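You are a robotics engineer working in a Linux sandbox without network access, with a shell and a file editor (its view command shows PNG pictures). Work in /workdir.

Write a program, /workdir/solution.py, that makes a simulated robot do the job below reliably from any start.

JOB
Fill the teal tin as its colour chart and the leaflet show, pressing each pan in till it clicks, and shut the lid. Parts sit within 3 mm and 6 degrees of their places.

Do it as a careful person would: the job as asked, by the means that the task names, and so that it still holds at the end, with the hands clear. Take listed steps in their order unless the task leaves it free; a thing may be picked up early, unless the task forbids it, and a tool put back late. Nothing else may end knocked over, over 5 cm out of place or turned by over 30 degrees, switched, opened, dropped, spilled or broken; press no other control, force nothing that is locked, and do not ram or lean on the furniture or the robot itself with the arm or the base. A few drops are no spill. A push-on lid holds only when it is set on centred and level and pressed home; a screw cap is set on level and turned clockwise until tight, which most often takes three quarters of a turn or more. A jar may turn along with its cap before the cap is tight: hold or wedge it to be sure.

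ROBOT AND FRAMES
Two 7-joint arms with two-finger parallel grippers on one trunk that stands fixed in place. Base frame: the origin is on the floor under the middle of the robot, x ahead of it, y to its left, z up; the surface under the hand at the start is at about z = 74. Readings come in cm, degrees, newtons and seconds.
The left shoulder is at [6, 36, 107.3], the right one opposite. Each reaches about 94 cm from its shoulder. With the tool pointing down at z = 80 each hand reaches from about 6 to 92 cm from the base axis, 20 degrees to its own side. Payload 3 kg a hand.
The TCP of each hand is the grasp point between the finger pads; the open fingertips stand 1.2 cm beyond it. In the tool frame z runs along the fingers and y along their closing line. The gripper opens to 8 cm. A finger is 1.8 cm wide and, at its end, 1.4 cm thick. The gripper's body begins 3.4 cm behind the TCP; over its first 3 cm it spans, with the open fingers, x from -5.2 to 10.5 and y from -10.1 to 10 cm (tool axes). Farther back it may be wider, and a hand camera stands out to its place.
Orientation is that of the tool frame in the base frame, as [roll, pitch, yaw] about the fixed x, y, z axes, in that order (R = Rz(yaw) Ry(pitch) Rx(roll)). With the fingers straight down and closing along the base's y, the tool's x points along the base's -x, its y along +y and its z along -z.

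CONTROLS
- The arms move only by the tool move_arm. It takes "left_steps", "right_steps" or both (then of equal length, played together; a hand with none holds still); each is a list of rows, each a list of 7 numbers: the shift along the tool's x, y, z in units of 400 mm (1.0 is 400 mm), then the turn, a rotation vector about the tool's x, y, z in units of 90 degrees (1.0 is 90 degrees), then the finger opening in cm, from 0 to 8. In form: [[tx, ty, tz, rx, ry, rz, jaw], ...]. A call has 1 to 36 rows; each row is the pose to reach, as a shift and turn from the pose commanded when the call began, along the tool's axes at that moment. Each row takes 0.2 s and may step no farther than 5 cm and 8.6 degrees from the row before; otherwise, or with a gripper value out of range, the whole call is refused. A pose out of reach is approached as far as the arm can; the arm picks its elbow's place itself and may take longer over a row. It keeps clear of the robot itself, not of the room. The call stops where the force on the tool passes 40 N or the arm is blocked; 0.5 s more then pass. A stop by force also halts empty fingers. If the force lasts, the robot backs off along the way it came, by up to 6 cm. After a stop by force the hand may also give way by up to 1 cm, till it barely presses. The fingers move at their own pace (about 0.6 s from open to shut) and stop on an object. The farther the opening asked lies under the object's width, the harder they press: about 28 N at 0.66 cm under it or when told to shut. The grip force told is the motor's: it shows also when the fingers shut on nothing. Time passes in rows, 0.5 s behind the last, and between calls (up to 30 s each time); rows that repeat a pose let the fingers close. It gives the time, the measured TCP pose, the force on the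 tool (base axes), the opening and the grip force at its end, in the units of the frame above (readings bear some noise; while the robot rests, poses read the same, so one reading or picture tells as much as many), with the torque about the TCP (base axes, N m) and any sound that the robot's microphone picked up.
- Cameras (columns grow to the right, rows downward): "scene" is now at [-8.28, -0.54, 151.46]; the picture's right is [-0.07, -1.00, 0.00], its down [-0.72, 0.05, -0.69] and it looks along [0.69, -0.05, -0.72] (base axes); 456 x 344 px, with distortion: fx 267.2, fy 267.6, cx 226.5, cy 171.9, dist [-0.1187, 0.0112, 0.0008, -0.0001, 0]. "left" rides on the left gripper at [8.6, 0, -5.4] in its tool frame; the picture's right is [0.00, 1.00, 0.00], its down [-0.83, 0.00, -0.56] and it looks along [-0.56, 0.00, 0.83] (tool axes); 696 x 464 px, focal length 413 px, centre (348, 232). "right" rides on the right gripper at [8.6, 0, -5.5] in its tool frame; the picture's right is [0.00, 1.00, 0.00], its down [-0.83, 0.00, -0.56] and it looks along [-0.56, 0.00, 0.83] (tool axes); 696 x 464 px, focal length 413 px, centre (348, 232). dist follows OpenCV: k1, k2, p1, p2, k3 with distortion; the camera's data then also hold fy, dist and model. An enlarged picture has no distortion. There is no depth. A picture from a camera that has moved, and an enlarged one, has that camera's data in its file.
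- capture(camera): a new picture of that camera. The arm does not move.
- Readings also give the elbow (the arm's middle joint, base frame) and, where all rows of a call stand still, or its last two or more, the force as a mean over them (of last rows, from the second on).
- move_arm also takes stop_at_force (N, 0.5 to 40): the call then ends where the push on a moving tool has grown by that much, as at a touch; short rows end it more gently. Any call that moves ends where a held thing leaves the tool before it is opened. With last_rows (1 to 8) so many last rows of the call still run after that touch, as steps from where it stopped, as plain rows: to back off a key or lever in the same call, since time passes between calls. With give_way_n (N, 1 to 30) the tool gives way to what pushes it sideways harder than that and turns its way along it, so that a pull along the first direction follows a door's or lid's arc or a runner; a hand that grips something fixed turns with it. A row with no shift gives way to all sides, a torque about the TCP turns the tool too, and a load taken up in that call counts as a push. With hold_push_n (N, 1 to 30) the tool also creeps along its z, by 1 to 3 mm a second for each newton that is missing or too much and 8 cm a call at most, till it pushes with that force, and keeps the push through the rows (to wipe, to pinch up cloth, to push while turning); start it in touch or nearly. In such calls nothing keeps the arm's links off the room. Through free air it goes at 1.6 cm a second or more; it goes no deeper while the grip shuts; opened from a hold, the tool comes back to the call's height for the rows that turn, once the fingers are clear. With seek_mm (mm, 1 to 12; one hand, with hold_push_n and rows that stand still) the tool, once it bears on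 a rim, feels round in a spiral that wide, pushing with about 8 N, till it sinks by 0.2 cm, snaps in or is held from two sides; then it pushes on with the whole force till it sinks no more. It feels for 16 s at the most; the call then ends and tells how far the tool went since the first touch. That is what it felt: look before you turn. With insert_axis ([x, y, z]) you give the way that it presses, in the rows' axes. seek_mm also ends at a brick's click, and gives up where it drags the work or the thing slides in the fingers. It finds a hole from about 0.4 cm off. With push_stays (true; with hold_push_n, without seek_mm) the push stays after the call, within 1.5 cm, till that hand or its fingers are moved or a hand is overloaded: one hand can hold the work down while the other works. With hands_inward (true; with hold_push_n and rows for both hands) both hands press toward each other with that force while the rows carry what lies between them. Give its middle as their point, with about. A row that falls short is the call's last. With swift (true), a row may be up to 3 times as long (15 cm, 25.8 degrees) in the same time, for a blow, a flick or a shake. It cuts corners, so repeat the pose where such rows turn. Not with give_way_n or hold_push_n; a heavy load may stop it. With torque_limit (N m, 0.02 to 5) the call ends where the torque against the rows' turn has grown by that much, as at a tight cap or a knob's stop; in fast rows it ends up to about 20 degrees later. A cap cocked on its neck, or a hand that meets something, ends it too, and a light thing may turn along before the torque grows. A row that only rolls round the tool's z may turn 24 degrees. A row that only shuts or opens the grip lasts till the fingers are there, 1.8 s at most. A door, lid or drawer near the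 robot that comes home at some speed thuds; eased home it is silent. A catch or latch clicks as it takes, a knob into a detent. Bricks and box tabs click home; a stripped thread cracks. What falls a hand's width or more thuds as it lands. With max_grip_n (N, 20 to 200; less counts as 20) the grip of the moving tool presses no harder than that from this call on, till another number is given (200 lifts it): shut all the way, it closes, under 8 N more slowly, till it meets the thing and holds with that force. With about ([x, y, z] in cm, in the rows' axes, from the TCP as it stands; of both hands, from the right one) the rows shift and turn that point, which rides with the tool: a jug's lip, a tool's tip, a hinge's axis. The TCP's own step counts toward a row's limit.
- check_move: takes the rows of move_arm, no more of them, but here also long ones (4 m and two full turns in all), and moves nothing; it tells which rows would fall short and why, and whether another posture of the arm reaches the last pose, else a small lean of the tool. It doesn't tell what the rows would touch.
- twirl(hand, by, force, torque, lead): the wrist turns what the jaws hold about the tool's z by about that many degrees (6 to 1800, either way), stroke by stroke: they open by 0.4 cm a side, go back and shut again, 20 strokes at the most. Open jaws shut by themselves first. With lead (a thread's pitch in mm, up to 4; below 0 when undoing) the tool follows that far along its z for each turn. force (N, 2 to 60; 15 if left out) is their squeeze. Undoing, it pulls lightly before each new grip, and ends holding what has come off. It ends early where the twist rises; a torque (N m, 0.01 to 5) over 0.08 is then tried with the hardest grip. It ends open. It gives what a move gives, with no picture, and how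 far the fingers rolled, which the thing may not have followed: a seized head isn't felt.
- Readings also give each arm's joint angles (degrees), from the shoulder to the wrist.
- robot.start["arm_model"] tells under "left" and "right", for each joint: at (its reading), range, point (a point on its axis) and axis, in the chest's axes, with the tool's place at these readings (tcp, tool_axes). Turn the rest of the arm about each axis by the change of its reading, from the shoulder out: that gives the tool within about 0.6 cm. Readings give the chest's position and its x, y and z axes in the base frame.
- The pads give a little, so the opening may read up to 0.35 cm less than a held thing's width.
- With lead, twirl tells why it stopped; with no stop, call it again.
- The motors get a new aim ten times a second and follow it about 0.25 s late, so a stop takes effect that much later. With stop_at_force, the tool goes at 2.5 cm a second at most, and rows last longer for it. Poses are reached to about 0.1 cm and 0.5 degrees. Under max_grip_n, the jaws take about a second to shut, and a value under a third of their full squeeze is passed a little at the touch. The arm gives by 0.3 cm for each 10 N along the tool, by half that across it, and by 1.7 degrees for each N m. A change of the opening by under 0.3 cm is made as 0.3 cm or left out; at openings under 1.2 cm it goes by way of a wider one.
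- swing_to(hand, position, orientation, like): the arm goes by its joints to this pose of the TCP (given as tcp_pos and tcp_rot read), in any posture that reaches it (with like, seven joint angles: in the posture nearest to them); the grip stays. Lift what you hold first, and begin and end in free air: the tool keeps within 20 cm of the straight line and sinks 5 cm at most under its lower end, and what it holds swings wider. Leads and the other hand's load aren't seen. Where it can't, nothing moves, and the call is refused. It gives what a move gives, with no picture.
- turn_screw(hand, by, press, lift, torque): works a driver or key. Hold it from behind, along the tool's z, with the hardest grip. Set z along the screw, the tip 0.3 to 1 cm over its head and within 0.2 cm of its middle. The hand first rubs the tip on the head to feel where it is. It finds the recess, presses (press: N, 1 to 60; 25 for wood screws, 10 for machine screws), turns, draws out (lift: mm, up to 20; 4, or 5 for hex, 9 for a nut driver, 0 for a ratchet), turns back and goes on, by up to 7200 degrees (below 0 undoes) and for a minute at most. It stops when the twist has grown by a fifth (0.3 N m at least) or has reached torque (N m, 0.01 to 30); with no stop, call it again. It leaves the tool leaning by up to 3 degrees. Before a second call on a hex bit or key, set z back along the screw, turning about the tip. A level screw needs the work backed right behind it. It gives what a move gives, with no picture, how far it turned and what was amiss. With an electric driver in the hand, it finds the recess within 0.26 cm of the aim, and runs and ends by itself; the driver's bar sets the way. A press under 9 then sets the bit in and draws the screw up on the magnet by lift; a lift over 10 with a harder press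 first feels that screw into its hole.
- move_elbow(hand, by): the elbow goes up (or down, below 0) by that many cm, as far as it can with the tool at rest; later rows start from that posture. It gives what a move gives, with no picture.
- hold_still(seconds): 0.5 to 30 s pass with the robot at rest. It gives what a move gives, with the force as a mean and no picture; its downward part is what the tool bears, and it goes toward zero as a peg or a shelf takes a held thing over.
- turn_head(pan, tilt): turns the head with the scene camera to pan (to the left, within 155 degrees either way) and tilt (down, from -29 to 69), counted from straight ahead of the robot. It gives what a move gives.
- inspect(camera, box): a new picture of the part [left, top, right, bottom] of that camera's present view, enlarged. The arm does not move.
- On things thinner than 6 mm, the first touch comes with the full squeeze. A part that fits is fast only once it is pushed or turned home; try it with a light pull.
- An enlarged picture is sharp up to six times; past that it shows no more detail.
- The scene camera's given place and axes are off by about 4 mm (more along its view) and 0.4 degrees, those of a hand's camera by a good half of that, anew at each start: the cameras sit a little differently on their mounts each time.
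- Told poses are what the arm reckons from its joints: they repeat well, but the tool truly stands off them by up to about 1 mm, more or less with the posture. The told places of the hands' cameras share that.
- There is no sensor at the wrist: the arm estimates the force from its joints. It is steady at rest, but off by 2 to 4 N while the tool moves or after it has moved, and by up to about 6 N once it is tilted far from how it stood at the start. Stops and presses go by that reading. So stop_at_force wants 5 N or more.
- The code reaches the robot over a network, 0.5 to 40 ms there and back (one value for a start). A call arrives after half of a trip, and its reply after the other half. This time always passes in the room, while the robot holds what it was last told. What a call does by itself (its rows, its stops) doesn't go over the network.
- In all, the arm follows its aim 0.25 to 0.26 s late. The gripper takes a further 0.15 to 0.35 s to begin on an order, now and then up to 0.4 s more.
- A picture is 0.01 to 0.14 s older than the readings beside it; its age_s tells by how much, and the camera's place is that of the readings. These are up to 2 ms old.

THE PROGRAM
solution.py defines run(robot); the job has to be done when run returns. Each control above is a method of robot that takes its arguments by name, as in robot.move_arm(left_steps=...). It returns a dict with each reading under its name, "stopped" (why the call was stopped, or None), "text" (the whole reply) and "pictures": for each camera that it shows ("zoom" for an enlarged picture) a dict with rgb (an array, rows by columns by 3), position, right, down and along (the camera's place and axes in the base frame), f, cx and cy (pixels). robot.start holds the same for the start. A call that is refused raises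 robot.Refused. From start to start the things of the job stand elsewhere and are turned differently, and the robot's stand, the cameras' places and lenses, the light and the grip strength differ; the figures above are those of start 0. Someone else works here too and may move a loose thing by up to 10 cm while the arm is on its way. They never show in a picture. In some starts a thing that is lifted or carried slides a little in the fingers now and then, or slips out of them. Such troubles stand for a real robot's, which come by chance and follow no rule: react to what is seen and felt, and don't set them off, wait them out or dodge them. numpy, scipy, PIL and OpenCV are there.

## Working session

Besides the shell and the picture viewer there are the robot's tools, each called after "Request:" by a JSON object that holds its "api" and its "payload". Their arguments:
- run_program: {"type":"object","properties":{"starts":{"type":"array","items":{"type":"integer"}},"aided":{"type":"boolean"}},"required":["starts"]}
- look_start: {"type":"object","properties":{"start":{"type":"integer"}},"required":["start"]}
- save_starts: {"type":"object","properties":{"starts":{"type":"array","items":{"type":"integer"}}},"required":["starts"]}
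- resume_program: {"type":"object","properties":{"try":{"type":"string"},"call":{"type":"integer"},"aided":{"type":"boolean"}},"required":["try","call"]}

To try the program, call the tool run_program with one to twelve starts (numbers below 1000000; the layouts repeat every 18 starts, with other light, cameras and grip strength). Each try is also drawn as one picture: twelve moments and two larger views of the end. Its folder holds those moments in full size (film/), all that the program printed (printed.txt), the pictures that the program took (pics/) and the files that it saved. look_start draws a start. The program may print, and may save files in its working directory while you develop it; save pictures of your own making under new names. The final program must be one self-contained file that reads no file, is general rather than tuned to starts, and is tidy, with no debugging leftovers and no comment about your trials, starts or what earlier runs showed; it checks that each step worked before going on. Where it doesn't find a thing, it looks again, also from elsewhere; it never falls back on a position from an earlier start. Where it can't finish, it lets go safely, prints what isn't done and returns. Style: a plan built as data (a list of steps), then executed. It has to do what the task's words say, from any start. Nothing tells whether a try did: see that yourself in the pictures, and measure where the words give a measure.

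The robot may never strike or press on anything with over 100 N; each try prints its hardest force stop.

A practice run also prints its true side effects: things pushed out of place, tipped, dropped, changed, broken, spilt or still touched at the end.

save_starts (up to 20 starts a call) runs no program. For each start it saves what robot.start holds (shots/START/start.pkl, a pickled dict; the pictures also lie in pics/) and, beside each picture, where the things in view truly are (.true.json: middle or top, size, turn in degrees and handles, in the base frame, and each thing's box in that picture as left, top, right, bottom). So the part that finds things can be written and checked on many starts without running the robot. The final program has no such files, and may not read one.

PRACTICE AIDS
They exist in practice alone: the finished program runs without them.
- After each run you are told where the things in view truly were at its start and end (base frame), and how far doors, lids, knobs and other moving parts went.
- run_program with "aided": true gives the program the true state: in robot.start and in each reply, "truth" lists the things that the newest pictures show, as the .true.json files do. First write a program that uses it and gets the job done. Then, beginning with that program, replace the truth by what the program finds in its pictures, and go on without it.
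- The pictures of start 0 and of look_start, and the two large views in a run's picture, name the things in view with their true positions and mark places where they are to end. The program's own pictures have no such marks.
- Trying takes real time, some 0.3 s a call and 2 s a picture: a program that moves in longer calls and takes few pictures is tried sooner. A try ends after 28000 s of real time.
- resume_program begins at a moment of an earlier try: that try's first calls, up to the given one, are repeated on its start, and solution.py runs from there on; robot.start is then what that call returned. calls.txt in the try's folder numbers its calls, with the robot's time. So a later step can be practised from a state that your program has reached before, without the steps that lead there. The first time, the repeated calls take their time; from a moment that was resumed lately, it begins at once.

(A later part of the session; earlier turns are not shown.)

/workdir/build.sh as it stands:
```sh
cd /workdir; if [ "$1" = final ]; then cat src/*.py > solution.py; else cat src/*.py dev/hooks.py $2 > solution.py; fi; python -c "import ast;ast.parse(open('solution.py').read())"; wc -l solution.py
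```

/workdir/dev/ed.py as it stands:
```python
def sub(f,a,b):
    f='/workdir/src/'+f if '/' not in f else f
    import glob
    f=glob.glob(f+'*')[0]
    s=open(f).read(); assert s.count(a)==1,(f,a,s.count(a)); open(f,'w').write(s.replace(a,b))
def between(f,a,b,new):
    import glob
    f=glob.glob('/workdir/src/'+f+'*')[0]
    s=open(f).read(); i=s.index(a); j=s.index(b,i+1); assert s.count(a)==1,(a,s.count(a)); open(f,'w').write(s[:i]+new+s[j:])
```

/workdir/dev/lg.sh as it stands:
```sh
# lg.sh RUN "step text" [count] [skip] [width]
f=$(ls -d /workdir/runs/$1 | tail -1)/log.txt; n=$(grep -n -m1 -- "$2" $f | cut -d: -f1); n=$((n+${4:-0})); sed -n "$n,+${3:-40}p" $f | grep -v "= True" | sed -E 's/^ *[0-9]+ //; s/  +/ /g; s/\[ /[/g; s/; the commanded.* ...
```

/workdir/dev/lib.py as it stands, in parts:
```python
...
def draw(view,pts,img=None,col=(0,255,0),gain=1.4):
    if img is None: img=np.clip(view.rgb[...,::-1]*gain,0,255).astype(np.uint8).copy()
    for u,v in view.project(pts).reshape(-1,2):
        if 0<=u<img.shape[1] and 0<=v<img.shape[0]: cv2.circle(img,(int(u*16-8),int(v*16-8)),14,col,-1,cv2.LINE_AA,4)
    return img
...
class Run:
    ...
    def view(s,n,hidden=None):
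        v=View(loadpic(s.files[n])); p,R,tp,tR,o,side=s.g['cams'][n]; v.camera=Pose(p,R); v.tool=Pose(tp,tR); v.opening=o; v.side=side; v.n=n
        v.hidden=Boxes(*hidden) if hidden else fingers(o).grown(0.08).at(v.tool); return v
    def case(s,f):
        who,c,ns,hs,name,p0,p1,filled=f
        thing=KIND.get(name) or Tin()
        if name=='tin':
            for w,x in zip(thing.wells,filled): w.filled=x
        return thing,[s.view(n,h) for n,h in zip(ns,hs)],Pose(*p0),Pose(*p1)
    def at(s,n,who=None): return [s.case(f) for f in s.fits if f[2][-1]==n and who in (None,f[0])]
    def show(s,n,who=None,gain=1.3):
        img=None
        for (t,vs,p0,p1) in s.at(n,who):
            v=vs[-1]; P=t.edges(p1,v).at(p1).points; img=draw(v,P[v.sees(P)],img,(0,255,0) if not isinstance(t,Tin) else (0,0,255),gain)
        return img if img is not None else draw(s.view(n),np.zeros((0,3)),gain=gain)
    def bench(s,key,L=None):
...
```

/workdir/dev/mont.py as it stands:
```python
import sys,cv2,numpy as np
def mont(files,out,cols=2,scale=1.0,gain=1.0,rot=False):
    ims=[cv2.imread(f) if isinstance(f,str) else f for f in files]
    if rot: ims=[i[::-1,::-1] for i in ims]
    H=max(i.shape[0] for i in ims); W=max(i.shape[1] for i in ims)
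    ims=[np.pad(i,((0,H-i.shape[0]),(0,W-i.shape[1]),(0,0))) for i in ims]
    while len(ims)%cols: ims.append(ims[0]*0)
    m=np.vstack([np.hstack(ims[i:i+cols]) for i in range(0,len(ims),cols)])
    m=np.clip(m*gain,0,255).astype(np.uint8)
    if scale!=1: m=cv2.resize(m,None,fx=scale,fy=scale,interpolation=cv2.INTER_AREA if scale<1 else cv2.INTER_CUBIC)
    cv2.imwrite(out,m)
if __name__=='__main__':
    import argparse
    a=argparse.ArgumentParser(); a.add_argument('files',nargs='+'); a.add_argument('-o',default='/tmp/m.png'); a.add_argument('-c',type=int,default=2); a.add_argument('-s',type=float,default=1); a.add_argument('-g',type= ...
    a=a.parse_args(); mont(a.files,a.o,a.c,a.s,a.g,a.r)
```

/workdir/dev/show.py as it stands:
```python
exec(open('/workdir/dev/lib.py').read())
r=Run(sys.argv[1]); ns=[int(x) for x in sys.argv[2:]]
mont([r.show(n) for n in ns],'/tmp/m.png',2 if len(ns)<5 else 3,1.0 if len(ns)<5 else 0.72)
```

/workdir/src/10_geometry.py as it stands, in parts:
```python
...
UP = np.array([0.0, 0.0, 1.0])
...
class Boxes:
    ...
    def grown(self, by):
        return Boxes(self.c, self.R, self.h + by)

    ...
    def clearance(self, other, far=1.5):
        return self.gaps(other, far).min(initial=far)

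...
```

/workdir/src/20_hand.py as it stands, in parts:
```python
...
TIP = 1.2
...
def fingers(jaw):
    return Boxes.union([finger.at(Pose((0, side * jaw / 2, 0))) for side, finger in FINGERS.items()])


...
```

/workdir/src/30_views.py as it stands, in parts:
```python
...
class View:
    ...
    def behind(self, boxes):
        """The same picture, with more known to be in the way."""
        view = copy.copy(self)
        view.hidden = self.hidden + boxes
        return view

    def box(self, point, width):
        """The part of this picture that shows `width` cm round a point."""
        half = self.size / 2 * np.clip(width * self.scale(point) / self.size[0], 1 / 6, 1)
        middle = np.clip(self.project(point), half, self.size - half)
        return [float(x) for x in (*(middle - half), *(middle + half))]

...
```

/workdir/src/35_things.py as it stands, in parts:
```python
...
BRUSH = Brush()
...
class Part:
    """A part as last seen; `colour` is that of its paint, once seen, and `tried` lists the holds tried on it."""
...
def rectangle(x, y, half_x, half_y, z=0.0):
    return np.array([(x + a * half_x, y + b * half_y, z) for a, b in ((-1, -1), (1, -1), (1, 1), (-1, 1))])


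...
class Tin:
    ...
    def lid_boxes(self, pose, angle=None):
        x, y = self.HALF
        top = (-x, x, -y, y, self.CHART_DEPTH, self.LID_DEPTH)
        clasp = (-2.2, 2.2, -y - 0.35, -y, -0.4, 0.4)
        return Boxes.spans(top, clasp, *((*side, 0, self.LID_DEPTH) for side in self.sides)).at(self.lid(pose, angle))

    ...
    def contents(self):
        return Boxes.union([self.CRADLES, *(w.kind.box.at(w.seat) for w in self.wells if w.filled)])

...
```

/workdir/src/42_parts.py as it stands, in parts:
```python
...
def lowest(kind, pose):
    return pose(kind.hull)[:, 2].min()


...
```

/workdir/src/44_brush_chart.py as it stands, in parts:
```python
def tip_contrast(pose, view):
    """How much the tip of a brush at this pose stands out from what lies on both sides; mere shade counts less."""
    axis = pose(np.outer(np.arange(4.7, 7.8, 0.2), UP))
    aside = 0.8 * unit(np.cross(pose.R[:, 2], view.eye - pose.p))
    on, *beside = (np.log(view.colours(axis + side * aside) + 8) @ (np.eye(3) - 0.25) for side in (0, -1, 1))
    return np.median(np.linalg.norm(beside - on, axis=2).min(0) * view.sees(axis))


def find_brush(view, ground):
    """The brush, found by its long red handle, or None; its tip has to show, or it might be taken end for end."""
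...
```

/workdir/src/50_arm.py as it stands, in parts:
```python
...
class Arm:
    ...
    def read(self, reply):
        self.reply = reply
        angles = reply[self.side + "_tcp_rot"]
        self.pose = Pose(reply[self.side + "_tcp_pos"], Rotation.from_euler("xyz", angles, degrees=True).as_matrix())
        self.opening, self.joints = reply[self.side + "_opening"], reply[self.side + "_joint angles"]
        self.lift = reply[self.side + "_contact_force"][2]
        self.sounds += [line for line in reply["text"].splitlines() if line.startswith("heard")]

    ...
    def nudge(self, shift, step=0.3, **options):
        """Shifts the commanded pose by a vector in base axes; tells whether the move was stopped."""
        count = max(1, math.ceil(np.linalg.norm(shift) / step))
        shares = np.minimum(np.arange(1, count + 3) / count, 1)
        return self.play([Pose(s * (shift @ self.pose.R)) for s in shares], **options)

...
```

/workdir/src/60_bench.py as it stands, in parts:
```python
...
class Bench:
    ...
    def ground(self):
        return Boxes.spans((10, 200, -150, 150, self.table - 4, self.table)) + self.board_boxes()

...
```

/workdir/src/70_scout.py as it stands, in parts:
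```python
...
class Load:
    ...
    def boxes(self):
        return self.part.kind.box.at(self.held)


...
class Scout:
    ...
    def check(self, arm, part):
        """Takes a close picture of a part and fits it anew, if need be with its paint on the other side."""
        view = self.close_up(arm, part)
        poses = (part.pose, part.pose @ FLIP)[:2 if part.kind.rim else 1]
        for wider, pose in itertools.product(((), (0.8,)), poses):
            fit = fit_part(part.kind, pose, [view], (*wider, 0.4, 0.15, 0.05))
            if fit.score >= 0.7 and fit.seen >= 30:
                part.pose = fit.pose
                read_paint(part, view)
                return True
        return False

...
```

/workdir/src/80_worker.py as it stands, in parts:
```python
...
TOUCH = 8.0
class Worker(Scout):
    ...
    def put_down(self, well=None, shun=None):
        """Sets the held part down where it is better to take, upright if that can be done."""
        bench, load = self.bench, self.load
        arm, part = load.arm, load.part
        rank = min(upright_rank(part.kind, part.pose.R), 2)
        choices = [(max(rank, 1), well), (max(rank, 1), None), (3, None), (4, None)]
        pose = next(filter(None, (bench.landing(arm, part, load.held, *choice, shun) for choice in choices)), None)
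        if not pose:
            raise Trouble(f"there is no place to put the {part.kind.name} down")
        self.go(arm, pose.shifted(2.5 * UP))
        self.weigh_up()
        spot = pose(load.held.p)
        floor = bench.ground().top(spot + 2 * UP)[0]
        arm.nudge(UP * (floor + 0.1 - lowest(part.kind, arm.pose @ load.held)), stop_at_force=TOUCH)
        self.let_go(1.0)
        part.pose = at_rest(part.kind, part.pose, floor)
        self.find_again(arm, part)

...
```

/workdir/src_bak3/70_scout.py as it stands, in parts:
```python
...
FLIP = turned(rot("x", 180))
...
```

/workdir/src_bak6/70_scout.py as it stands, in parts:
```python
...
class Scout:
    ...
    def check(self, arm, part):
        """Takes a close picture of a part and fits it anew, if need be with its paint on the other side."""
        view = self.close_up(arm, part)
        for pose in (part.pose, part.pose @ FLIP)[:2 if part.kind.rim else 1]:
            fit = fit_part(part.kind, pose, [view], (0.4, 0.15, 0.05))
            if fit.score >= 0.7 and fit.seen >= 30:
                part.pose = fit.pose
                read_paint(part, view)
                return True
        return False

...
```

View /tmp/m128.png

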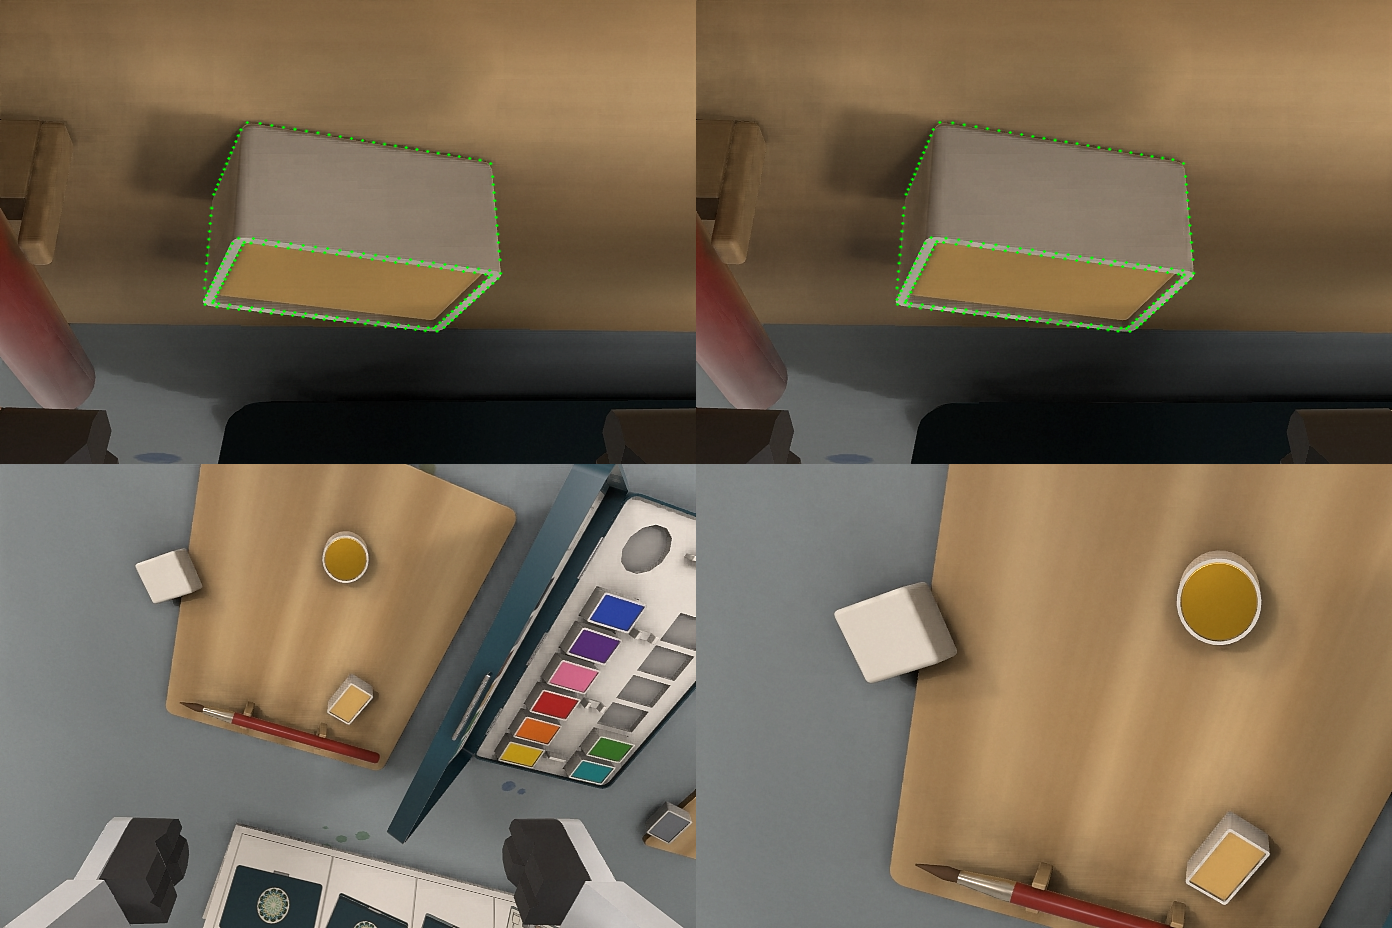

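```bash
cd /workdir; cat src/44_brush_chart.py | head -45; sed -n '/^class Brush/,/^BRUSH/p' src/35_things.py; python - <<'E'
exec(open('dev/lib.py').read())
for d in sorted(glob.glob('runs/03[89]_*')+glob.glob('runs/04[01]_*')):
    g=pickle.load(open(d+'/dbg.pkl','rb')); o=g['states']['bring the tin within reach']; L=int(d.split('start')[1])%18
    tr=[t for c in ('scene','left','right') for t in json.load(open(f'shots/{L}/pics/000_{c}.true.json'))['things'] if 'brush' in t['name']][0]
    for k,p,c in o['parts']:
        if k=='brush': print(d[5:],L,(p[0]-tr['centre']).round(2),len(o['rests'][0]))
E
```

```text
def tip_contrast(pose, view):
    """How much the tip of a brush at this pose stands out from what lies on both sides; mere shade counts less."""
    axis = pose(np.outer(np.arange(4.7, 7.8, 0.2), UP))
    aside = 0.8 * unit(np.cross(pose.R[:, 2], view.eye - pose.p))
    on, *beside = (np.log(view.colours(axis + side * aside) + 8) @ (np.eye(3) - 0.25) for side in (0, -1, 1))
    return np.median(np.linalg.norm(beside - on, axis=2).min(0) * view.sees(axis))


def find_brush(view, ground):
    """The brush, found by its long red handle, or None; its tip has to show, or it might be taken end for end."""
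    colours = np.log(view.smooth(1.0) + 8)
    redness, tries = colours[..., 0] - colours[..., 1], []
    for threshold in np.median(redness) + np.array([0.45, 0.65]):
        _, labels, stats, _ = cv2.connectedComponentsWithStats(np.uint8(redness > threshold))
        for label in np.nonzero(stats[1:, 4] > 300)[0] + 1:
            pixels = np.argwhere(labels == label)[:, ::-1] + 0.5
            floor = ground.top(view.on_level(pixels.mean(0), ground.top(view.eye)[0] + 1.5) + 3 * UP)[0]
            for height, sense in itertools.product((0.5, 1.6), (-1, 1)):
                points = view.on_level(pixels, floor + height)
                axis = sense * np.linalg.eigh(np.cov(points.T))[1][:, 2]
                ends = np.percentile((points - points.mean(0)) @ axis, (0.3, 99.7))
                pose = Pose(points.mean(0) + axis * (ends[1] - BRUSH.FERRULE), turn_onto(UP, axis))
                if 8.0 < np.ptp(ends) < 14.5:
                    fit = fit_part(BRUSH, pose, [view], (0.5, 0.2, 0.08))
                    contrast = tip_contrast(fit.pose, view)
                    if fit.score > 0.7 and contrast > 0.11:
                        tries.append((fit.score + contrast, Part(BRUSH, fit.pose)))
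    return max(tries, key=lambda pair: pair[0], default=(0, None))[1]


def chart_colours(tin, view, angle):
    """For each well whose swatch the picture shows: that swatch's colour against the white of a pan."""
    lid, colours = tin.lid(tin.pose, angle), {}
    paint = np.array([(x, y, Tin.CHART_DEPTH - 0.02) for x in (-0.5, 0, 0.5) for y in (-0.9, -0.3, 0.3, 0.9)])
    in_the_way = tin.lid_boxes(tin.pose, angle)
    for well in tin.rows[0] + tin.rows[1]:
        points = lid(paint + (*well.swatch, 0))
        paper = lid(paint * (1, 0.2, 1) + (well.swatch[0], Tin.CHART_LANE, 0))
        both = np.concatenate([points, paper])
        if (view.sees(both) & ~in_the_way.hide(view.eye, both)).all():
            white = np.median(view.colours(paper), 0) * PAN_WHITE
            colours[well] = np.median(view.colours(points), 0) / np.maximum(white, 1.0)
    return colours


class Brush:
    """The brush; z runs from its butt to its tip."""

    FERRULE = 4.32
    PROFILE = ((-8.55, 0.32), (-8.28, 0.48), (FERRULE, 0.48), (4.8, 0.48), (6.72, 0.28), (7.27, 0.31), (8.55, 0.04))
    SIGNED = (0.6, 0.6, 0.0, 0.0, 0.6, 0.6)
    name, round, rim = "brush", True, 0.0
    half, foot = np.array([0.48, 0.48, 8.5]), np.zeros(3)
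    box = Boxes([(0, 0, 0)], [np.eye(3)], [half])
    grip = Pose((TIP - 0.3, 0, 0), rot("y", -90))
    hull = np.array([rot("z", a) @ (r, 0, z) for z, r in PROFILE for a in range(0, 360, 45)])

    def edges(self, pose, view):
        eye, edges = pose.inv()(view.eye), Edges()
        facing, distance = heading(eye), max(np.linalg.norm(eye[:2]), 1.0)
        for (a, ra), (b, rb), signed in zip(self.PROFILE, self.PROFILE[1:], self.SIGNED):
            angle = math.degrees(math.acos(np.clip((ra + (rb - ra) / (b - a) * (eye[2] - a)) / distance, -1, 1)))
            for normal in (rot("z", facing + turn)[:, 0] for turn in (-angle, angle)):
                edges += Edges.line(a * UP + ra * normal, b * UP + rb * normal, normal, signed, step=0.25, trim=0.08)
        normals = np.array([rot("z", facing + turn)[:, 0] for turn in np.linspace(-55, 55, 16)])
        for index, brighter in ((0, -UP), (2, UP), (4, -UP)):
            z, radius = self.PROFILE[index]
            if index or eye[2] > z:
                edges += Edges(z * UP + radius * normals, np.cross(UP, normals), [brighter] * len(normals), 0.8)
        return edges


BRUSH = Brush()
038_start76 4 [ 0.1   0.05 -0.25] 2
038_start78 6 [ 0.22  0.03 -0.2 ] 2
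038_start80 8 [ 0.12  0.06 -0.29] 2
038_start84 12 [ 0.19  0.13 -0.25] 2
038_start85 13 [-0.    0.01 -0.34] 2
039_start86 14 [ 0.1   0.08 -0.28] 2
039_start87 15 [ 0.28  0.04 -0.21] 2
039_start88 16 [ 0.13 -0.06 -0.28] 2
039_start89 17 [ 0.25  0.14 -0.18] 2
039_start90 0 [ 0.16 -0.02 -0.21] 2
039_start91 1 [ 0.15  0.06 -0.28] 2
039_start92 2 [-0.01  0.05 -0.1 ] 2
039_start93 3 [ 0.2   0.06 -0.29] 2
039_start94 4 [ 0.27  0.2  -0.22] 2
039_start95 5 [ 0.18  0.06 -0.25] 2
039_start96 6 [-0.08 -0.16 -0.44] 2
039_start97 7 [-0.03  0.02 -0.42] 2
040_start100 10 [ 0.2   0.08 -0.26] 2
040_start101 11 [ 0.17  0.   -0.27] 2
040_start102 12 [ 0.26 -0.04 -0.22] 2
040_start103 13 [ 0.19  0.12 -0.2 ] 2
040_start104 14 [ 0.13  0.02 -0.27] 2
040_start105 15 [ 0.12  0.15 -0.21] 2
040_start106 16 [ 0.06 -0.08 -0.12] 2
040_start107 17 [ 0.2   0.17 -0.13] 2
040_start108 0 [ 0.17  0.04 -0.09] 2
040_start109 1 [ 0.28 -0.04 -0.25] 2
040_start98 8 [ 0.14 -0.02 -0.27] 2
040_start99 9 [ 0.16 -0.2  -0.23] 2
041_start110 2 [ 0.01  0.1  -0.18] 2
041_start111 3 [ 0.22  0.08 -0.26] 2
041_start113 5 [ 0.2   0.04 -0.23] 2
041_start114 6 [ 0.06 -0.08 -0.29] 2
041_start120 12 [ 0.15 -0.07 -0.29] 2
041_start121 13 [ 0.24  0.21 -0.12] 2
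041_start123 15 [ 0.1   0.15 -0.32] 2
041_start128 2 [ 0.65  0.04 -1.14] 0
```

```bash
cd /workdir; grep -n "brush" runs/041_start128/log.txt | head -5 | cut -c1-200;  grep -n "brush" runs/041_start110/log.txt | head -3 | cut -c1-200; python - <<'E'
exec(open('dev/lib.py').read())
ims=[]
for name in ('041_start128','041_start110'):
    r=Run(name)
    n=[f[2][-1] for f in r.fits if f[4]=='brush'][0]
    ims+=[r.show(n),draw(r.view(max(k for k in r.files if k<n and k in r.g['cams'] and abs(r.view(k).f[0]-413)<3)),np.zeros((0,3)))]
    print(name,n)
mont(ims,'/tmp/m128b.png',2,1.0)
E
```

```text
68:  39 c48     check right brush([ 86.24 -40.46  75.08] y-4.9 t82.8)
692: 375 c489     check right brush([ 85.82 -40.21  75.92] y-1.1 t90.0)
1096: 558 c753  #### STEP set in the brush
1097: 558 c753  fill brush
1098: 559 c753   take brush([ 85.8  -40.22  75.96] y-1.2 t90.0) G(right ([-0.11  0.89  0.  ] y97.0 t90.0) 2.3)
71:  41 c49     check right brush([ 85.59 -40.39  76.08] y-0.0 t90.0)
622: 338 c430   take brush([ 85.61 -40.4   76.02] y-0.1 t90.0) G(right ([-0.11  0.89  0.  ] y97.0 t90.0) 2.3)
624: 339 c431    check right brush([ 85.61 -40.4   76.02] y-0.1 t90.0)
041_start128 49
041_start110 50
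```

View /tmp/m128b.png

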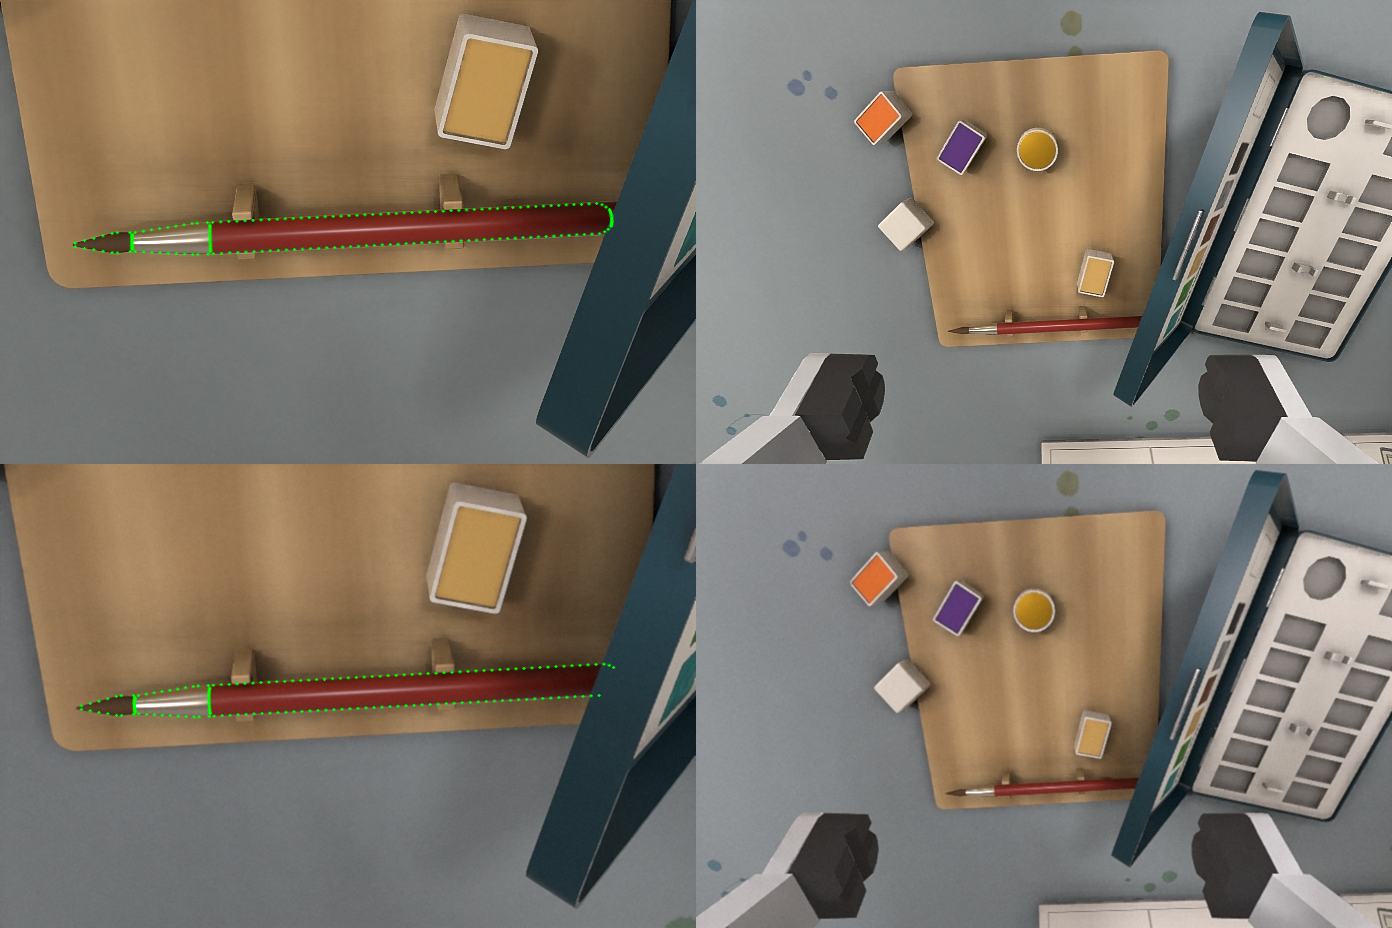

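```bash
cd /workdir; cat > /tmp/t4.py <<'E'
exec(open('/workdir/dev/lib.py').read())
_fp=fit_part
for d in sorted(glob.glob('/workdir/runs/03[89]_*')+glob.glob('/workdir/runs/04[01]_*')):
    name=d.split('/')[-1]; L=int(d.split('start')[1])%18
    if L not in eval(sys.argv[1]): continue
    r=Run(name); b=r.bench('bring the tin within reach')
    tr=[t for c in ('scene','left','right') for t in json.load(open(f'/workdir/shots/{L}/pics/000_{c}.true.json'))['things'] if 'brush' in t['name']][0]
    n=[f[2][-1] for f in r.fits if f[4]=='brush'][0]
    v=r.view(max(k for k in r.files if k<n and k in r.g['cams'] and abs(r.view(k).f[0]-413)<3))
    scr=b.tin.lid_boxes(b.tin.pose)+b.tin.contents().at(b.tin.pose)
    for g in (0,1.0):
        log=[]
        def fit_part(*a,**k):
            f=_fp(*a,**k)
            if f.score>0.7: log.append('z%.2f>%.2f t%.0f s%.2f c%.2f g%.2f'%(a[1].p[2],f.pose.p[2],90-f.pose.tilt,f.score,tip_contrast(f.pose,a[2][0]),BRUSH.box.at(f.pose).clearance(b.ground())))
            return f
        p=find_brush(v.behind(scr.grown(g)),b.ground())
        print(name,g,p and (p.pose.p-tr['centre']).round(2),' | '.join(log[:4]))
E
python /tmp/t4.py "(2,3,15)"
```

```text
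039_start87 0 [ 0.32  0.06 -0.27] z75.09>75.76 t0 s0.80 c0.02 g0.69 | z75.09>75.93 t0 s0.92 c0.29 g0.86 | z76.19>75.77 t0 s0.81 c0.02 g0.70 | z76.19>75.92 t0 s0.92 c0.29 g0.86
039_start87 1.0 [ 0.32  0.06 -0.27] z75.09>75.76 t0 s0.80 c0.02 g0.69 | z75.09>75.93 t0 s0.92 c0.29 g0.86 | z76.19>75.77 t0 s0.81 c0.02 g0.70 | z76.19>75.92 t0 s0.92 c0.29 g0.86
039_start92 0 [ 0.04  0.06 -0.18] z75.05>75.05 t7 s0.91 c0.00 g-1.04 | z75.05>75.23 t9 s0.87 c0.30 g-1.16 | z76.15>75.99 t-0 s0.82 c0.00 g0.96 | z76.15>76.02 t0 s0.88 c0.30 g0.99
039_start92 1.0 [-0.1   0.09  0.03] z75.05>75.08 t-7 s0.97 c0.00 g-0.61 | z75.05>75.28 t9 s0.88 c0.30 g-1.01 | z76.15>75.91 t0 s0.84 c0.00 g0.88 | z76.15>76.22 t0 s0.90 c0.30 g1.20
039_start93 0 [ 0.24  0.05 -0.35] z75.06>75.70 t-0 s0.79 c0.03 g0.66 | z75.06>75.85 t0 s0.92 c0.31 g0.82 | z76.16>75.71 t0 s0.79 c0.03 g0.68 | z76.16>75.86 t0 s0.92 c0.31 g0.82
039_start93 1.0 [ 0.24  0.05 -0.35] z75.06>75.70 t-0 s0.79 c0.03 g0.66 | z75.06>75.85 t0 s0.92 c0.31 g0.82 | z76.16>75.71 t0 s0.79 c0.03 g0.68 | z76.16>75.86 t0 s0.92 c0.31 g0.82
040_start105 0 [ 0.16  0.15 -0.27] z75.12>75.86 t0 s0.85 c0.02 g0.76 | z75.12>75.93 t0 s0.94 c0.30 g0.83 | z76.22>75.87 t0 s0.85 c0.02 g0.77 | z76.22>75.93 t0 s0.94 c0.30 g0.83
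040_start105 1.0 [ 0.16  0.15 -0.27] z75.12>75.86 t0 s0.85 c0.02 g0.76 | z75.12>75.93 t0 s0.94 c0.30 g0.83 | z76.22>75.87 t0 s0.85 c0.02 g0.77 | z76.22>75.93 t0 s0.94 c0.30 g0.83
041_start110 0 [-0.01  0.11 -0.12] z75.06>75.08 t8 s0.88 c0.00 g-1.20 | z75.06>75.13 t9 s0.86 c0.32 g-1.17 | z76.16>75.84 t-0 s0.77 c0.00 g0.80 | z76.16>76.07 t0 s0.89 c0.33 g1.03
041_start110 1.0 [-0.12  0.14  0.05] z75.06>75.08 t-6 s0.95 c0.00 g-0.60 | z75.06>75.26 t7 s0.87 c0.32 g-0.83 | z76.16>75.96 t0 s0.85 c0.00 g0.92 | z76.16>76.25 t0 s0.90 c0.33 g1.20
041_start111 0 [ 0.17  0.05 -0.28] z75.08>75.73 t-0 s0.81 c0.03 g0.67 | z75.08>75.93 t0 s0.94 c0.31 g0.87 | z76.18>76.37 t7 s0.83 c0.03 g0.22 | z76.18>75.93 t0 s0.94 c0.31 g0.87
041_start111 1.0 [ 0.17  0.05 -0.28] z75.08>75.73 t-0 s0.81 c0.03 g0.67 | z75.08>75.93 t0 s0.94 c0.31 g0.87 | z76.18>76.37 t7 s0.83 c0.03 g0.22 | z76.18>75.93 t0 s0.94 c0.31 g0.87
041_start123 0 [ 0.12  0.16 -0.35] z75.06>75.72 t-0 s0.81 c0.01 g0.68 | z75.06>75.85 t0 s0.94 c0.29 g0.81 | z76.16>75.72 t-0 s0.81 c0.01 g0.69 | z76.16>75.85 t0 s0.94 c0.29 g0.81
041_start123 1.0 [ 0.12  0.16 -0.35] z75.06>75.72 t-0 s0.81 c0.01 g0.68 | z75.06>75.85 t0 s0.94 c0.29 g0.81 | z76.16>75.72 t-0 s0.81 c0.01 g0.69 | z76.16>75.85 t0 s0.94 c0.29 g0.81
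041_start128 0 [ 0.64  0.04 -1.12] z75.02>75.18 t7 s0.85 c0.00 g-0.87 | z75.02>75.08 t7 s0.89 c0.32 g-0.99 | z76.12>76.10 t-0 s0.78 c0.00 g1.10 | z76.12>76.18 t0 s0.82 c0.33 g1.18
041_start128 1.0 [-0.1   0.25  0.02] z75.02>75.18 t-6 s0.97 c0.00 g-0.49 | z75.02>75.82 t0 s0.92 c0.33 g0.82 | z76.12>76.08 t-0 s0.87 c0.00 g1.08 | z76.12>76.22 t0 s0.93 c0.32 g1.22
```

```bash
cd /workdir; python - <<'E'
exec(open('dev/ed.py').read())
sub('44','''                    contrast = tip_contrast(fit.pose, view)
                    if fit.score > 0.7 and contrast > 0.11:
                        tries.append((fit.score + contrast, Part(BRUSH, fit.pose)))
''','''                    brush, contrast = Part(BRUSH, fit.pose), tip_contrast(fit.pose, view)
                    if fit.score > 0.7 and contrast > 0.11:
                        sunk = max(0.0, -0.5 - brush.boxes().clearance(ground))
                        tries.append((fit.score + contrast - sunk, brush))
''')
sub('80','''        arm.nudge(UP * (floor + 0.1 - lowest(part.kind, arm.pose @ load.held)), stop_at_force=TOUCH)
''','''        under_fingers = fingers(arm.opening).at(arm.pose).clearance(bench.ground(), 5.0)
        arm.nudge(UP * (0.1 - min(lowest(part.kind, arm.pose @ load.held) - floor, under_fingers)), stop_at_force=TOUCH)
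''')
E
python /tmp/t4.py "(2,)" | cut -c1-50; sed -n '/def gaps/,/def clearance(/p' src/10_geometry.py; cut -c1-200 /tmp/full.txt | grep -E "SWEEP|ANY|SHIFT1|!!" | head -20; wc -l /tmp/full.txt
```

```text
039_start92 0 [ 0.04  0.06 -0.18] z75.05>75.05 t7 
039_start92 1.0 [-0.1   0.09  0.03] z75.05>75.08 t
041_start110 0 [-0.01  0.11 -0.12] z75.06>75.08 t8
041_start110 1.0 [-0.12  0.14  0.05] z75.06>75.08 
041_start128 0 [-0.07  0.24 -0.02] z75.02>75.18 t7
041_start128 1.0 [-0.1   0.25  0.02] z75.02>75.18 
    def gaps(self, other, far):
        """For each box a lower bound of its gap to the other boxes, up to `far`; below zero where they overlap."""
        spread = [np.einsum("bij,bj->bi", abs(b.R), b.h) for b in (self, other)]
        i, j = np.nonzero((abs(self.c[:, None] - other.c) - spread[0][:, None] - spread[1] < far).all(2))
        A, B = self.R[i].transpose(0, 2, 1), other.R[j].transpose(0, 2, 1)
        axes = unit(np.concatenate([A, B, np.cross(A[:, :, None], B[:, None]).reshape(-1, 9, 3) + 1e-9], 1))
        apart = (abs(dot(axes, (other.c[j] - self.c[i])[:, None]))
                 - dot(abs(axes @ self.R[i]), self.h[i, None]) - dot(abs(axes @ other.R[j]), other.h[j, None]))
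        gaps = np.full(len(self), float(far))
        np.minimum.at(gaps, i, apart.max(1))
        return gaps

    def clearance(self, other, far=1.5):
2 10 SHIFT1 r[ 6. -7.] [-7.5 -2. ] 14 L>R R R L>R R>R L>R L>R L>R SHIFT0 l[11.  0.] [-1.5  2. ] -14 R>R L>R R>R L>L R R R lid 17s
2 11 SHIFT0 r[ 6. -7.] [-7.5  0. ] 28 L>R R R L>R R L>R L>R L>R R>R L>R SWEEPR>R L>R R R R lid 7s
2 12 SHIFT1 r[ 6. -7.] [-7.5 -2. ] 14 L>R R R L>R R>R L>R L>R L>R SHIFT0 l[11.  0.] [-1.5  0. ] -7 SHIFT0 l[11.  0.] [-1.5  0. ] 0 R>R L>R R>R L>L R R>R R lid 19s
5 12 SHIFT0 r[-11.   0.] [ 0. -4.] 0 [large black pan>]L>R R L>R L>R R L>R ANY>21L L>L R L>R R R R R R lid 26s
2 15 SHIFT1 r[ 6. -7.] [-7.5 -2. ] 14 L>R R R L>R R>R L>R L>R L>R SHIFT0 l[11.  0.] [-1.5  2. ] -14 R>R L>R SWEEPR>R L>L R R R lid 22s
108 /tmp/full.txt
```

```bash
cd /workdir; grep -n "def rectangle" -A4 src/*.py; python - <<'E'
exec(open('dev/ed.py').read())
sub('80','''        under_fingers = fingers(arm.opening).at(arm.pose).clearance(bench.ground(), 5.0)
        arm.nudge(UP * (0.1 - min(lowest(part.kind, arm.pose @ load.held) - floor, under_fingers)), stop_at_force=TOUCH)
''','''        tips = arm.pose(rectangle(0, 0, 0.9, arm.opening / 2 + 1.4) + TIP * UP)
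        bottom = min(lowest(part.kind, arm.pose @ load.held), tips[:, 2].min())
        arm.nudge(UP * (floor + 0.1 - bottom), stop_at_force=TOUCH)
''')
E
sed -n '/def put_down/,/def find_again/p' src/80_worker.py; sh dev/lg.sh 041_start114 'STEP set in the brush' 16 0 200; sh build.sh dev
```

```text
src/35_things.py:100:def rectangle(x, y, half_x, half_y, z=0.0):
src/35_things.py-101-    return np.array([(x + a * half_x, y + b * half_y, z) for a, b in ((-1, -1), (1, -1), (1, 1), (-1, 1))])
src/35_things.py-102-
src/35_things.py-103-
src/35_things.py-104-class Well:
    def put_down(self, well=None, shun=None):
        """Sets the held part down where it is better to take, upright if that can be done."""
        bench, load = self.bench, self.load
        arm, part = load.arm, load.part
        rank = min(upright_rank(part.kind, part.pose.R), 2)
        choices = [(max(rank, 1), well), (max(rank, 1), None), (3, None), (4, None)]
        pose = next(filter(None, (bench.landing(arm, part, load.held, *choice, shun) for choice in choices)), None)
        if not pose:
            raise Trouble(f"there is no place to put the {part.kind.name} down")
        self.go(arm, pose.shifted(2.5 * UP))
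        self.weigh_up()
        spot = pose(load.held.p)
        floor = bench.ground().top(spot + 2 * UP)[0]
        tips = arm.pose(rectangle(0, 0, 0.9, arm.opening / 2 + 1.4) + TIP * UP)
        bottom = min(lowest(part.kind, arm.pose @ load.held), tips[:, 2].min())
        arm.nudge(UP * (floor + 0.1 - bottom), stop_at_force=TOUCH)
        self.let_go(1.0)
        part.pose = at_rest(part.kind, part.pose, floor)
        self.find_again(arm, part)

    def find_again(self, arm, part):
c570 #### STEP set in the brush
c570 fill brush
c570 take brush([80.66 -40.58 75.91] y-0.0 t90.0) G(right ([0. 0.9 0. ] y90.0 t90.0) 2.3)
c571 . r 17 [80.72 -40.62 80.29] [-179.7 0. -89.7] F [0. 2. -0.] o 2.29
c571 check right brush([80.66 -40.58 75.91] y-0.0 t90.0)
c572 check p572 ([80.55 -40.26 75.6 ] y-0.3 t90.0) s0.73 n180) d [-0.11 0.31 -0.31] 0.3
c573 . r 2 [80.53 -40.24 78.26] [179.8 0.2 -90.2] F [-1. 1. -1.] o 2.29
c574 . r 6 [80.55 -40.25 76.59] [179.8 0.1 -90.2] F [-1. 2. 1.] o 2.29
c575 . r 3 [80.55 -40.25 76.59] [179.8 0.2 -90.2] F [-1. 2. 1.] o 0.84
c576 . r 5 [80.57 -40.24 79.06] [179.8 0.1 -90.2] F [-1. 0. -2.] o 0.84
c577 weigh_up p577 ([80.56 -40.16 78.31] y-0.0 t87.3) s0.58 n89) d [-0.01 0.09 0.24] 2.8
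c577 weigh_up p577 ([80.58 -40.42 78.59] y-0.4 t87.8) s0.93 n88) d [0.02 -0.17 0.52] 2.1
c577 put_down brush
c578 . r 17 [55.7 -7.47 77.77] [-179.8 2.4 -150. ] F [-0. 2. 0.] o 0.84
c579 weigh_up p579 ([55.57 -7.57 77.26] y-60.3 t89.7) s1.00 n88) d [-0. -0.01 -0.03] 0.5
c580 . r 11 [55.71 -7.44 75.27] [-179.9 2.4 -150.5] F [-2. 1. 5.] o 0.84
2442 solution.py
```

```bash
cd /workdir; cat > /tmp/t1.py <<'E'
exec(open('/workdir/dev/lib.py').read())
for pat in sorted(glob.glob('/workdir/runs/039_*')+glob.glob('/workdir/runs/04[01]_*')):
    r=Run(pat.split('/')[-1]); lg=open(pat+'/log.txt').read()
    import re
    low={int(m[1]) for m in re.finditer(r'check p(\d+) .* s0\.([5678]\d)',lg) if int(m[2])<86}
    for f in r.fits:
        if f[0]!='check' or f[2][-1] not in low: continue
        thing,vs,p0,p1=r.case(f)
        a=fit_part(thing,p0,vs,(0.4,0.15,0.05)); o=fit_part(thing,p0,vs,(0.8,0.4,0.15,0.05))
        print(pat[-8:],f[2],thing.name,'%.2f n%d'%(a.score,a.seen),'wide %.2f'%o.score,a.pose.p.round(2),o.pose.p.round(2))
E
python /tmp/t1.py; python dev/show.py 041_start114 572; cp /tmp/m.png /tmp/m114.png
```

```text
_start86 [455] brush 0.83 n180 wide 0.86 [ 65.28 -41.19  76.2 ] [ 65.21 -41.18  76.18]
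_start87 [648] brush 0.55 n180 wide 0.86 [ 85.81 -40.38  76.24] [ 85.55 -40.37  76.21]
_start87 [662] brush 0.55 n178 wide 0.85 [ 85.73 -40.36  76.16] [ 85.55 -40.36  76.16]
_start87 [674] brush 0.53 n179 wide 0.87 [ 85.72 -40.38  76.21] [ 85.6  -40.38  76.21]
_start89 [25] eraser 0.85 n142 wide 0.85 [ 56.63 -40.85  75.01] [ 56.63 -40.85  75.  ]
_start89 [462] eraser 0.81 n122 wide 0.96 [ 56.45 -40.78  75.23] [ 56.46 -40.78  75.34]
_start92 [45] eraser 0.84 n142 wide 0.84 [ 76.02 -51.33  75.17] [ 76.02 -51.32  75.17]
_start92 [458] brush 0.84 n178 wide 0.83 [ 85.55 -40.4   76.14] [ 85.55 -40.4   76.14]
_start93 [555] brush 0.82 n180 wide 0.81 [ 70.57 -40.41  76.23] [ 70.57 -40.41  76.23]
start100 [439] pan 0.84 n189 wide 0.96 [67.87  8.63 75.15] [67.87  8.64 75.14]
start102 [552] brush 0.56 n180 wide 0.87 [ 80.18 -39.75  76.19] [ 79.98 -39.76  76.19]
start102 [552] brush 0.56 n180 wide 0.87 [ 80.18 -39.75  76.19] [ 79.98 -39.76  76.19]
start104 [469] brush 0.85 n180 wide 0.85 [ 65.33 -41.22  76.21] [ 65.34 -41.22  76.21]
start106 [518] brush 0.82 n182 wide 0.80 [ 70.62 -35.44  76.21] [ 70.54 -35.45  76.26]
start107 [25] eraser 0.80 n142 wide 0.80 [ 56.56 -40.79  75.11] [ 56.56 -40.79  75.11]
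start109 [454] brush 0.66 n180 wide 0.92 [ 64.98 -25.74  76.29] [ 64.96 -25.73  76.28]
start109 [454] brush 0.66 n180 wide 0.92 [ 64.98 -25.74  76.29] [ 64.96 -25.73  76.28]
_start98 [30] pan 0.85 n202 wide 0.85 [ 70.83 -20.14  75.26] [ 70.83 -20.14  75.26]
_start98 [396] pan 0.83 n181 wide 0.96 [56.32  8.66 75.27] [56.33  8.66 75.23]
start111 [175] pan 0.42 n166 wide 0.98 [71.96 23.22 74.87] [72.2  23.51 74.87]
start111 [175] pan 0.76 n94 wide 1.00 [72.06 23.35 74.92] [72.2  23.5  74.93]
start111 [575] brush 0.61 n180 wide 0.87 [ 70.86 -40.42  76.13] [ 70.59 -40.42  76.22]
start111 [575] brush 0.61 n180 wide 0.87 [ 70.86 -40.42  76.13] [ 70.59 -40.42  76.22]
start113 [351] pan 0.72 n130 wide 0.95 [71.14  4.34 75.33] [71.35  4.32 75.44]
start114 [572] brush 0.73 n180 wide 0.78 [ 80.55 -40.26  75.6 ] [ 80.5  -40.38  76.18]
start120 [212] pan 0.81 n189 wide 0.81 [ 64.61 -28.32  75.12] [ 64.61 -28.32  75.12]
start121 [38] pan 0.85 n202 wide 0.85 [61.21 13.19 75.22] [61.21 13.19 75.23]
```

View /tmp/m114.png

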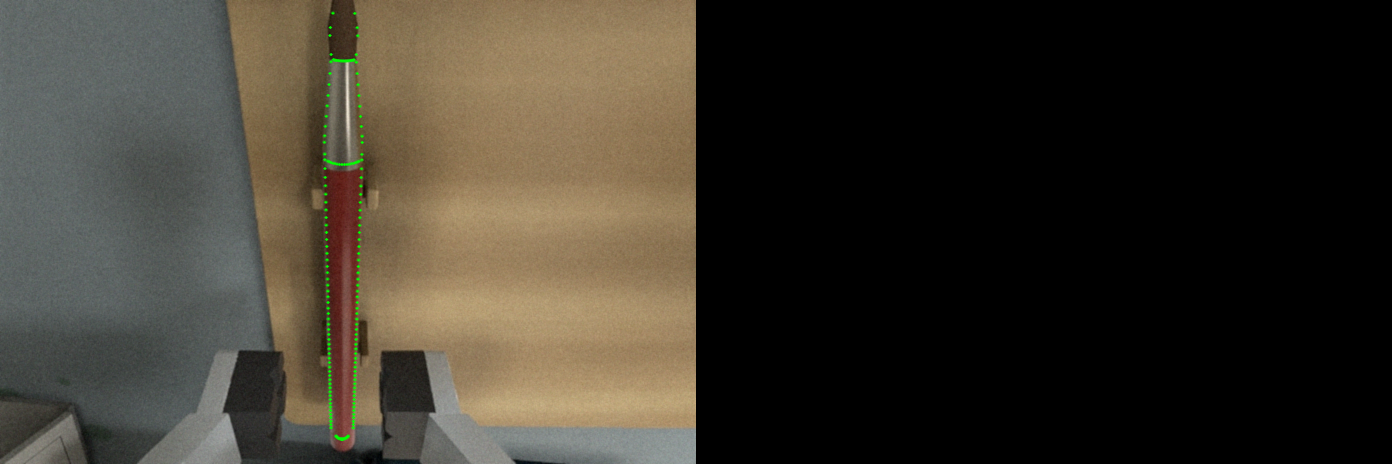

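```bash
cd /workdir; python - <<'E'
exec(open('dev/ed.py').read())
sub('70','''        poses = (part.pose, part.pose @ FLIP)[:2 if part.kind.rim else 1]
        for wider, pose in itertools.product(((), (0.8,)), poses):
            fit = fit_part(part.kind, pose, [view], (*wider, 0.4, 0.15, 0.05))
''','''        for pose in (part.pose, part.pose @ FLIP)[:2 if part.kind.rim else 1]:
            fit = fit_part(part.kind, pose, [view], (0.4, 0.15, 0.05))
            if fit.score < 0.85:
                fit = max(fit, fit_part(part.kind, pose, [view], (0.8, 0.4, 0.15, 0.05)), key=lambda f: f.score)
''')
E
sed -n '/def check/,/def examine/p' src/70_scout.py; sh build.sh dev
```

```text
    def check(self, arm, part):
        """Takes a close picture of a part and fits it anew, if need be with its paint on the other side."""
        view = self.close_up(arm, part)
        for pose in (part.pose, part.pose @ FLIP)[:2 if part.kind.rim else 1]:
            fit = fit_part(part.kind, pose, [view], (0.4, 0.15, 0.05))
            if fit.score < 0.85:
                fit = max(fit, fit_part(part.kind, pose, [view], (0.8, 0.4, 0.15, 0.05)), key=lambda f: f.score)
            if fit.score >= 0.7 and fit.seen >= 30:
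                part.pose = fit.pose
                read_paint(part, view)
                return True
        return False

    def examine(self, part):
2443 solution.py
```

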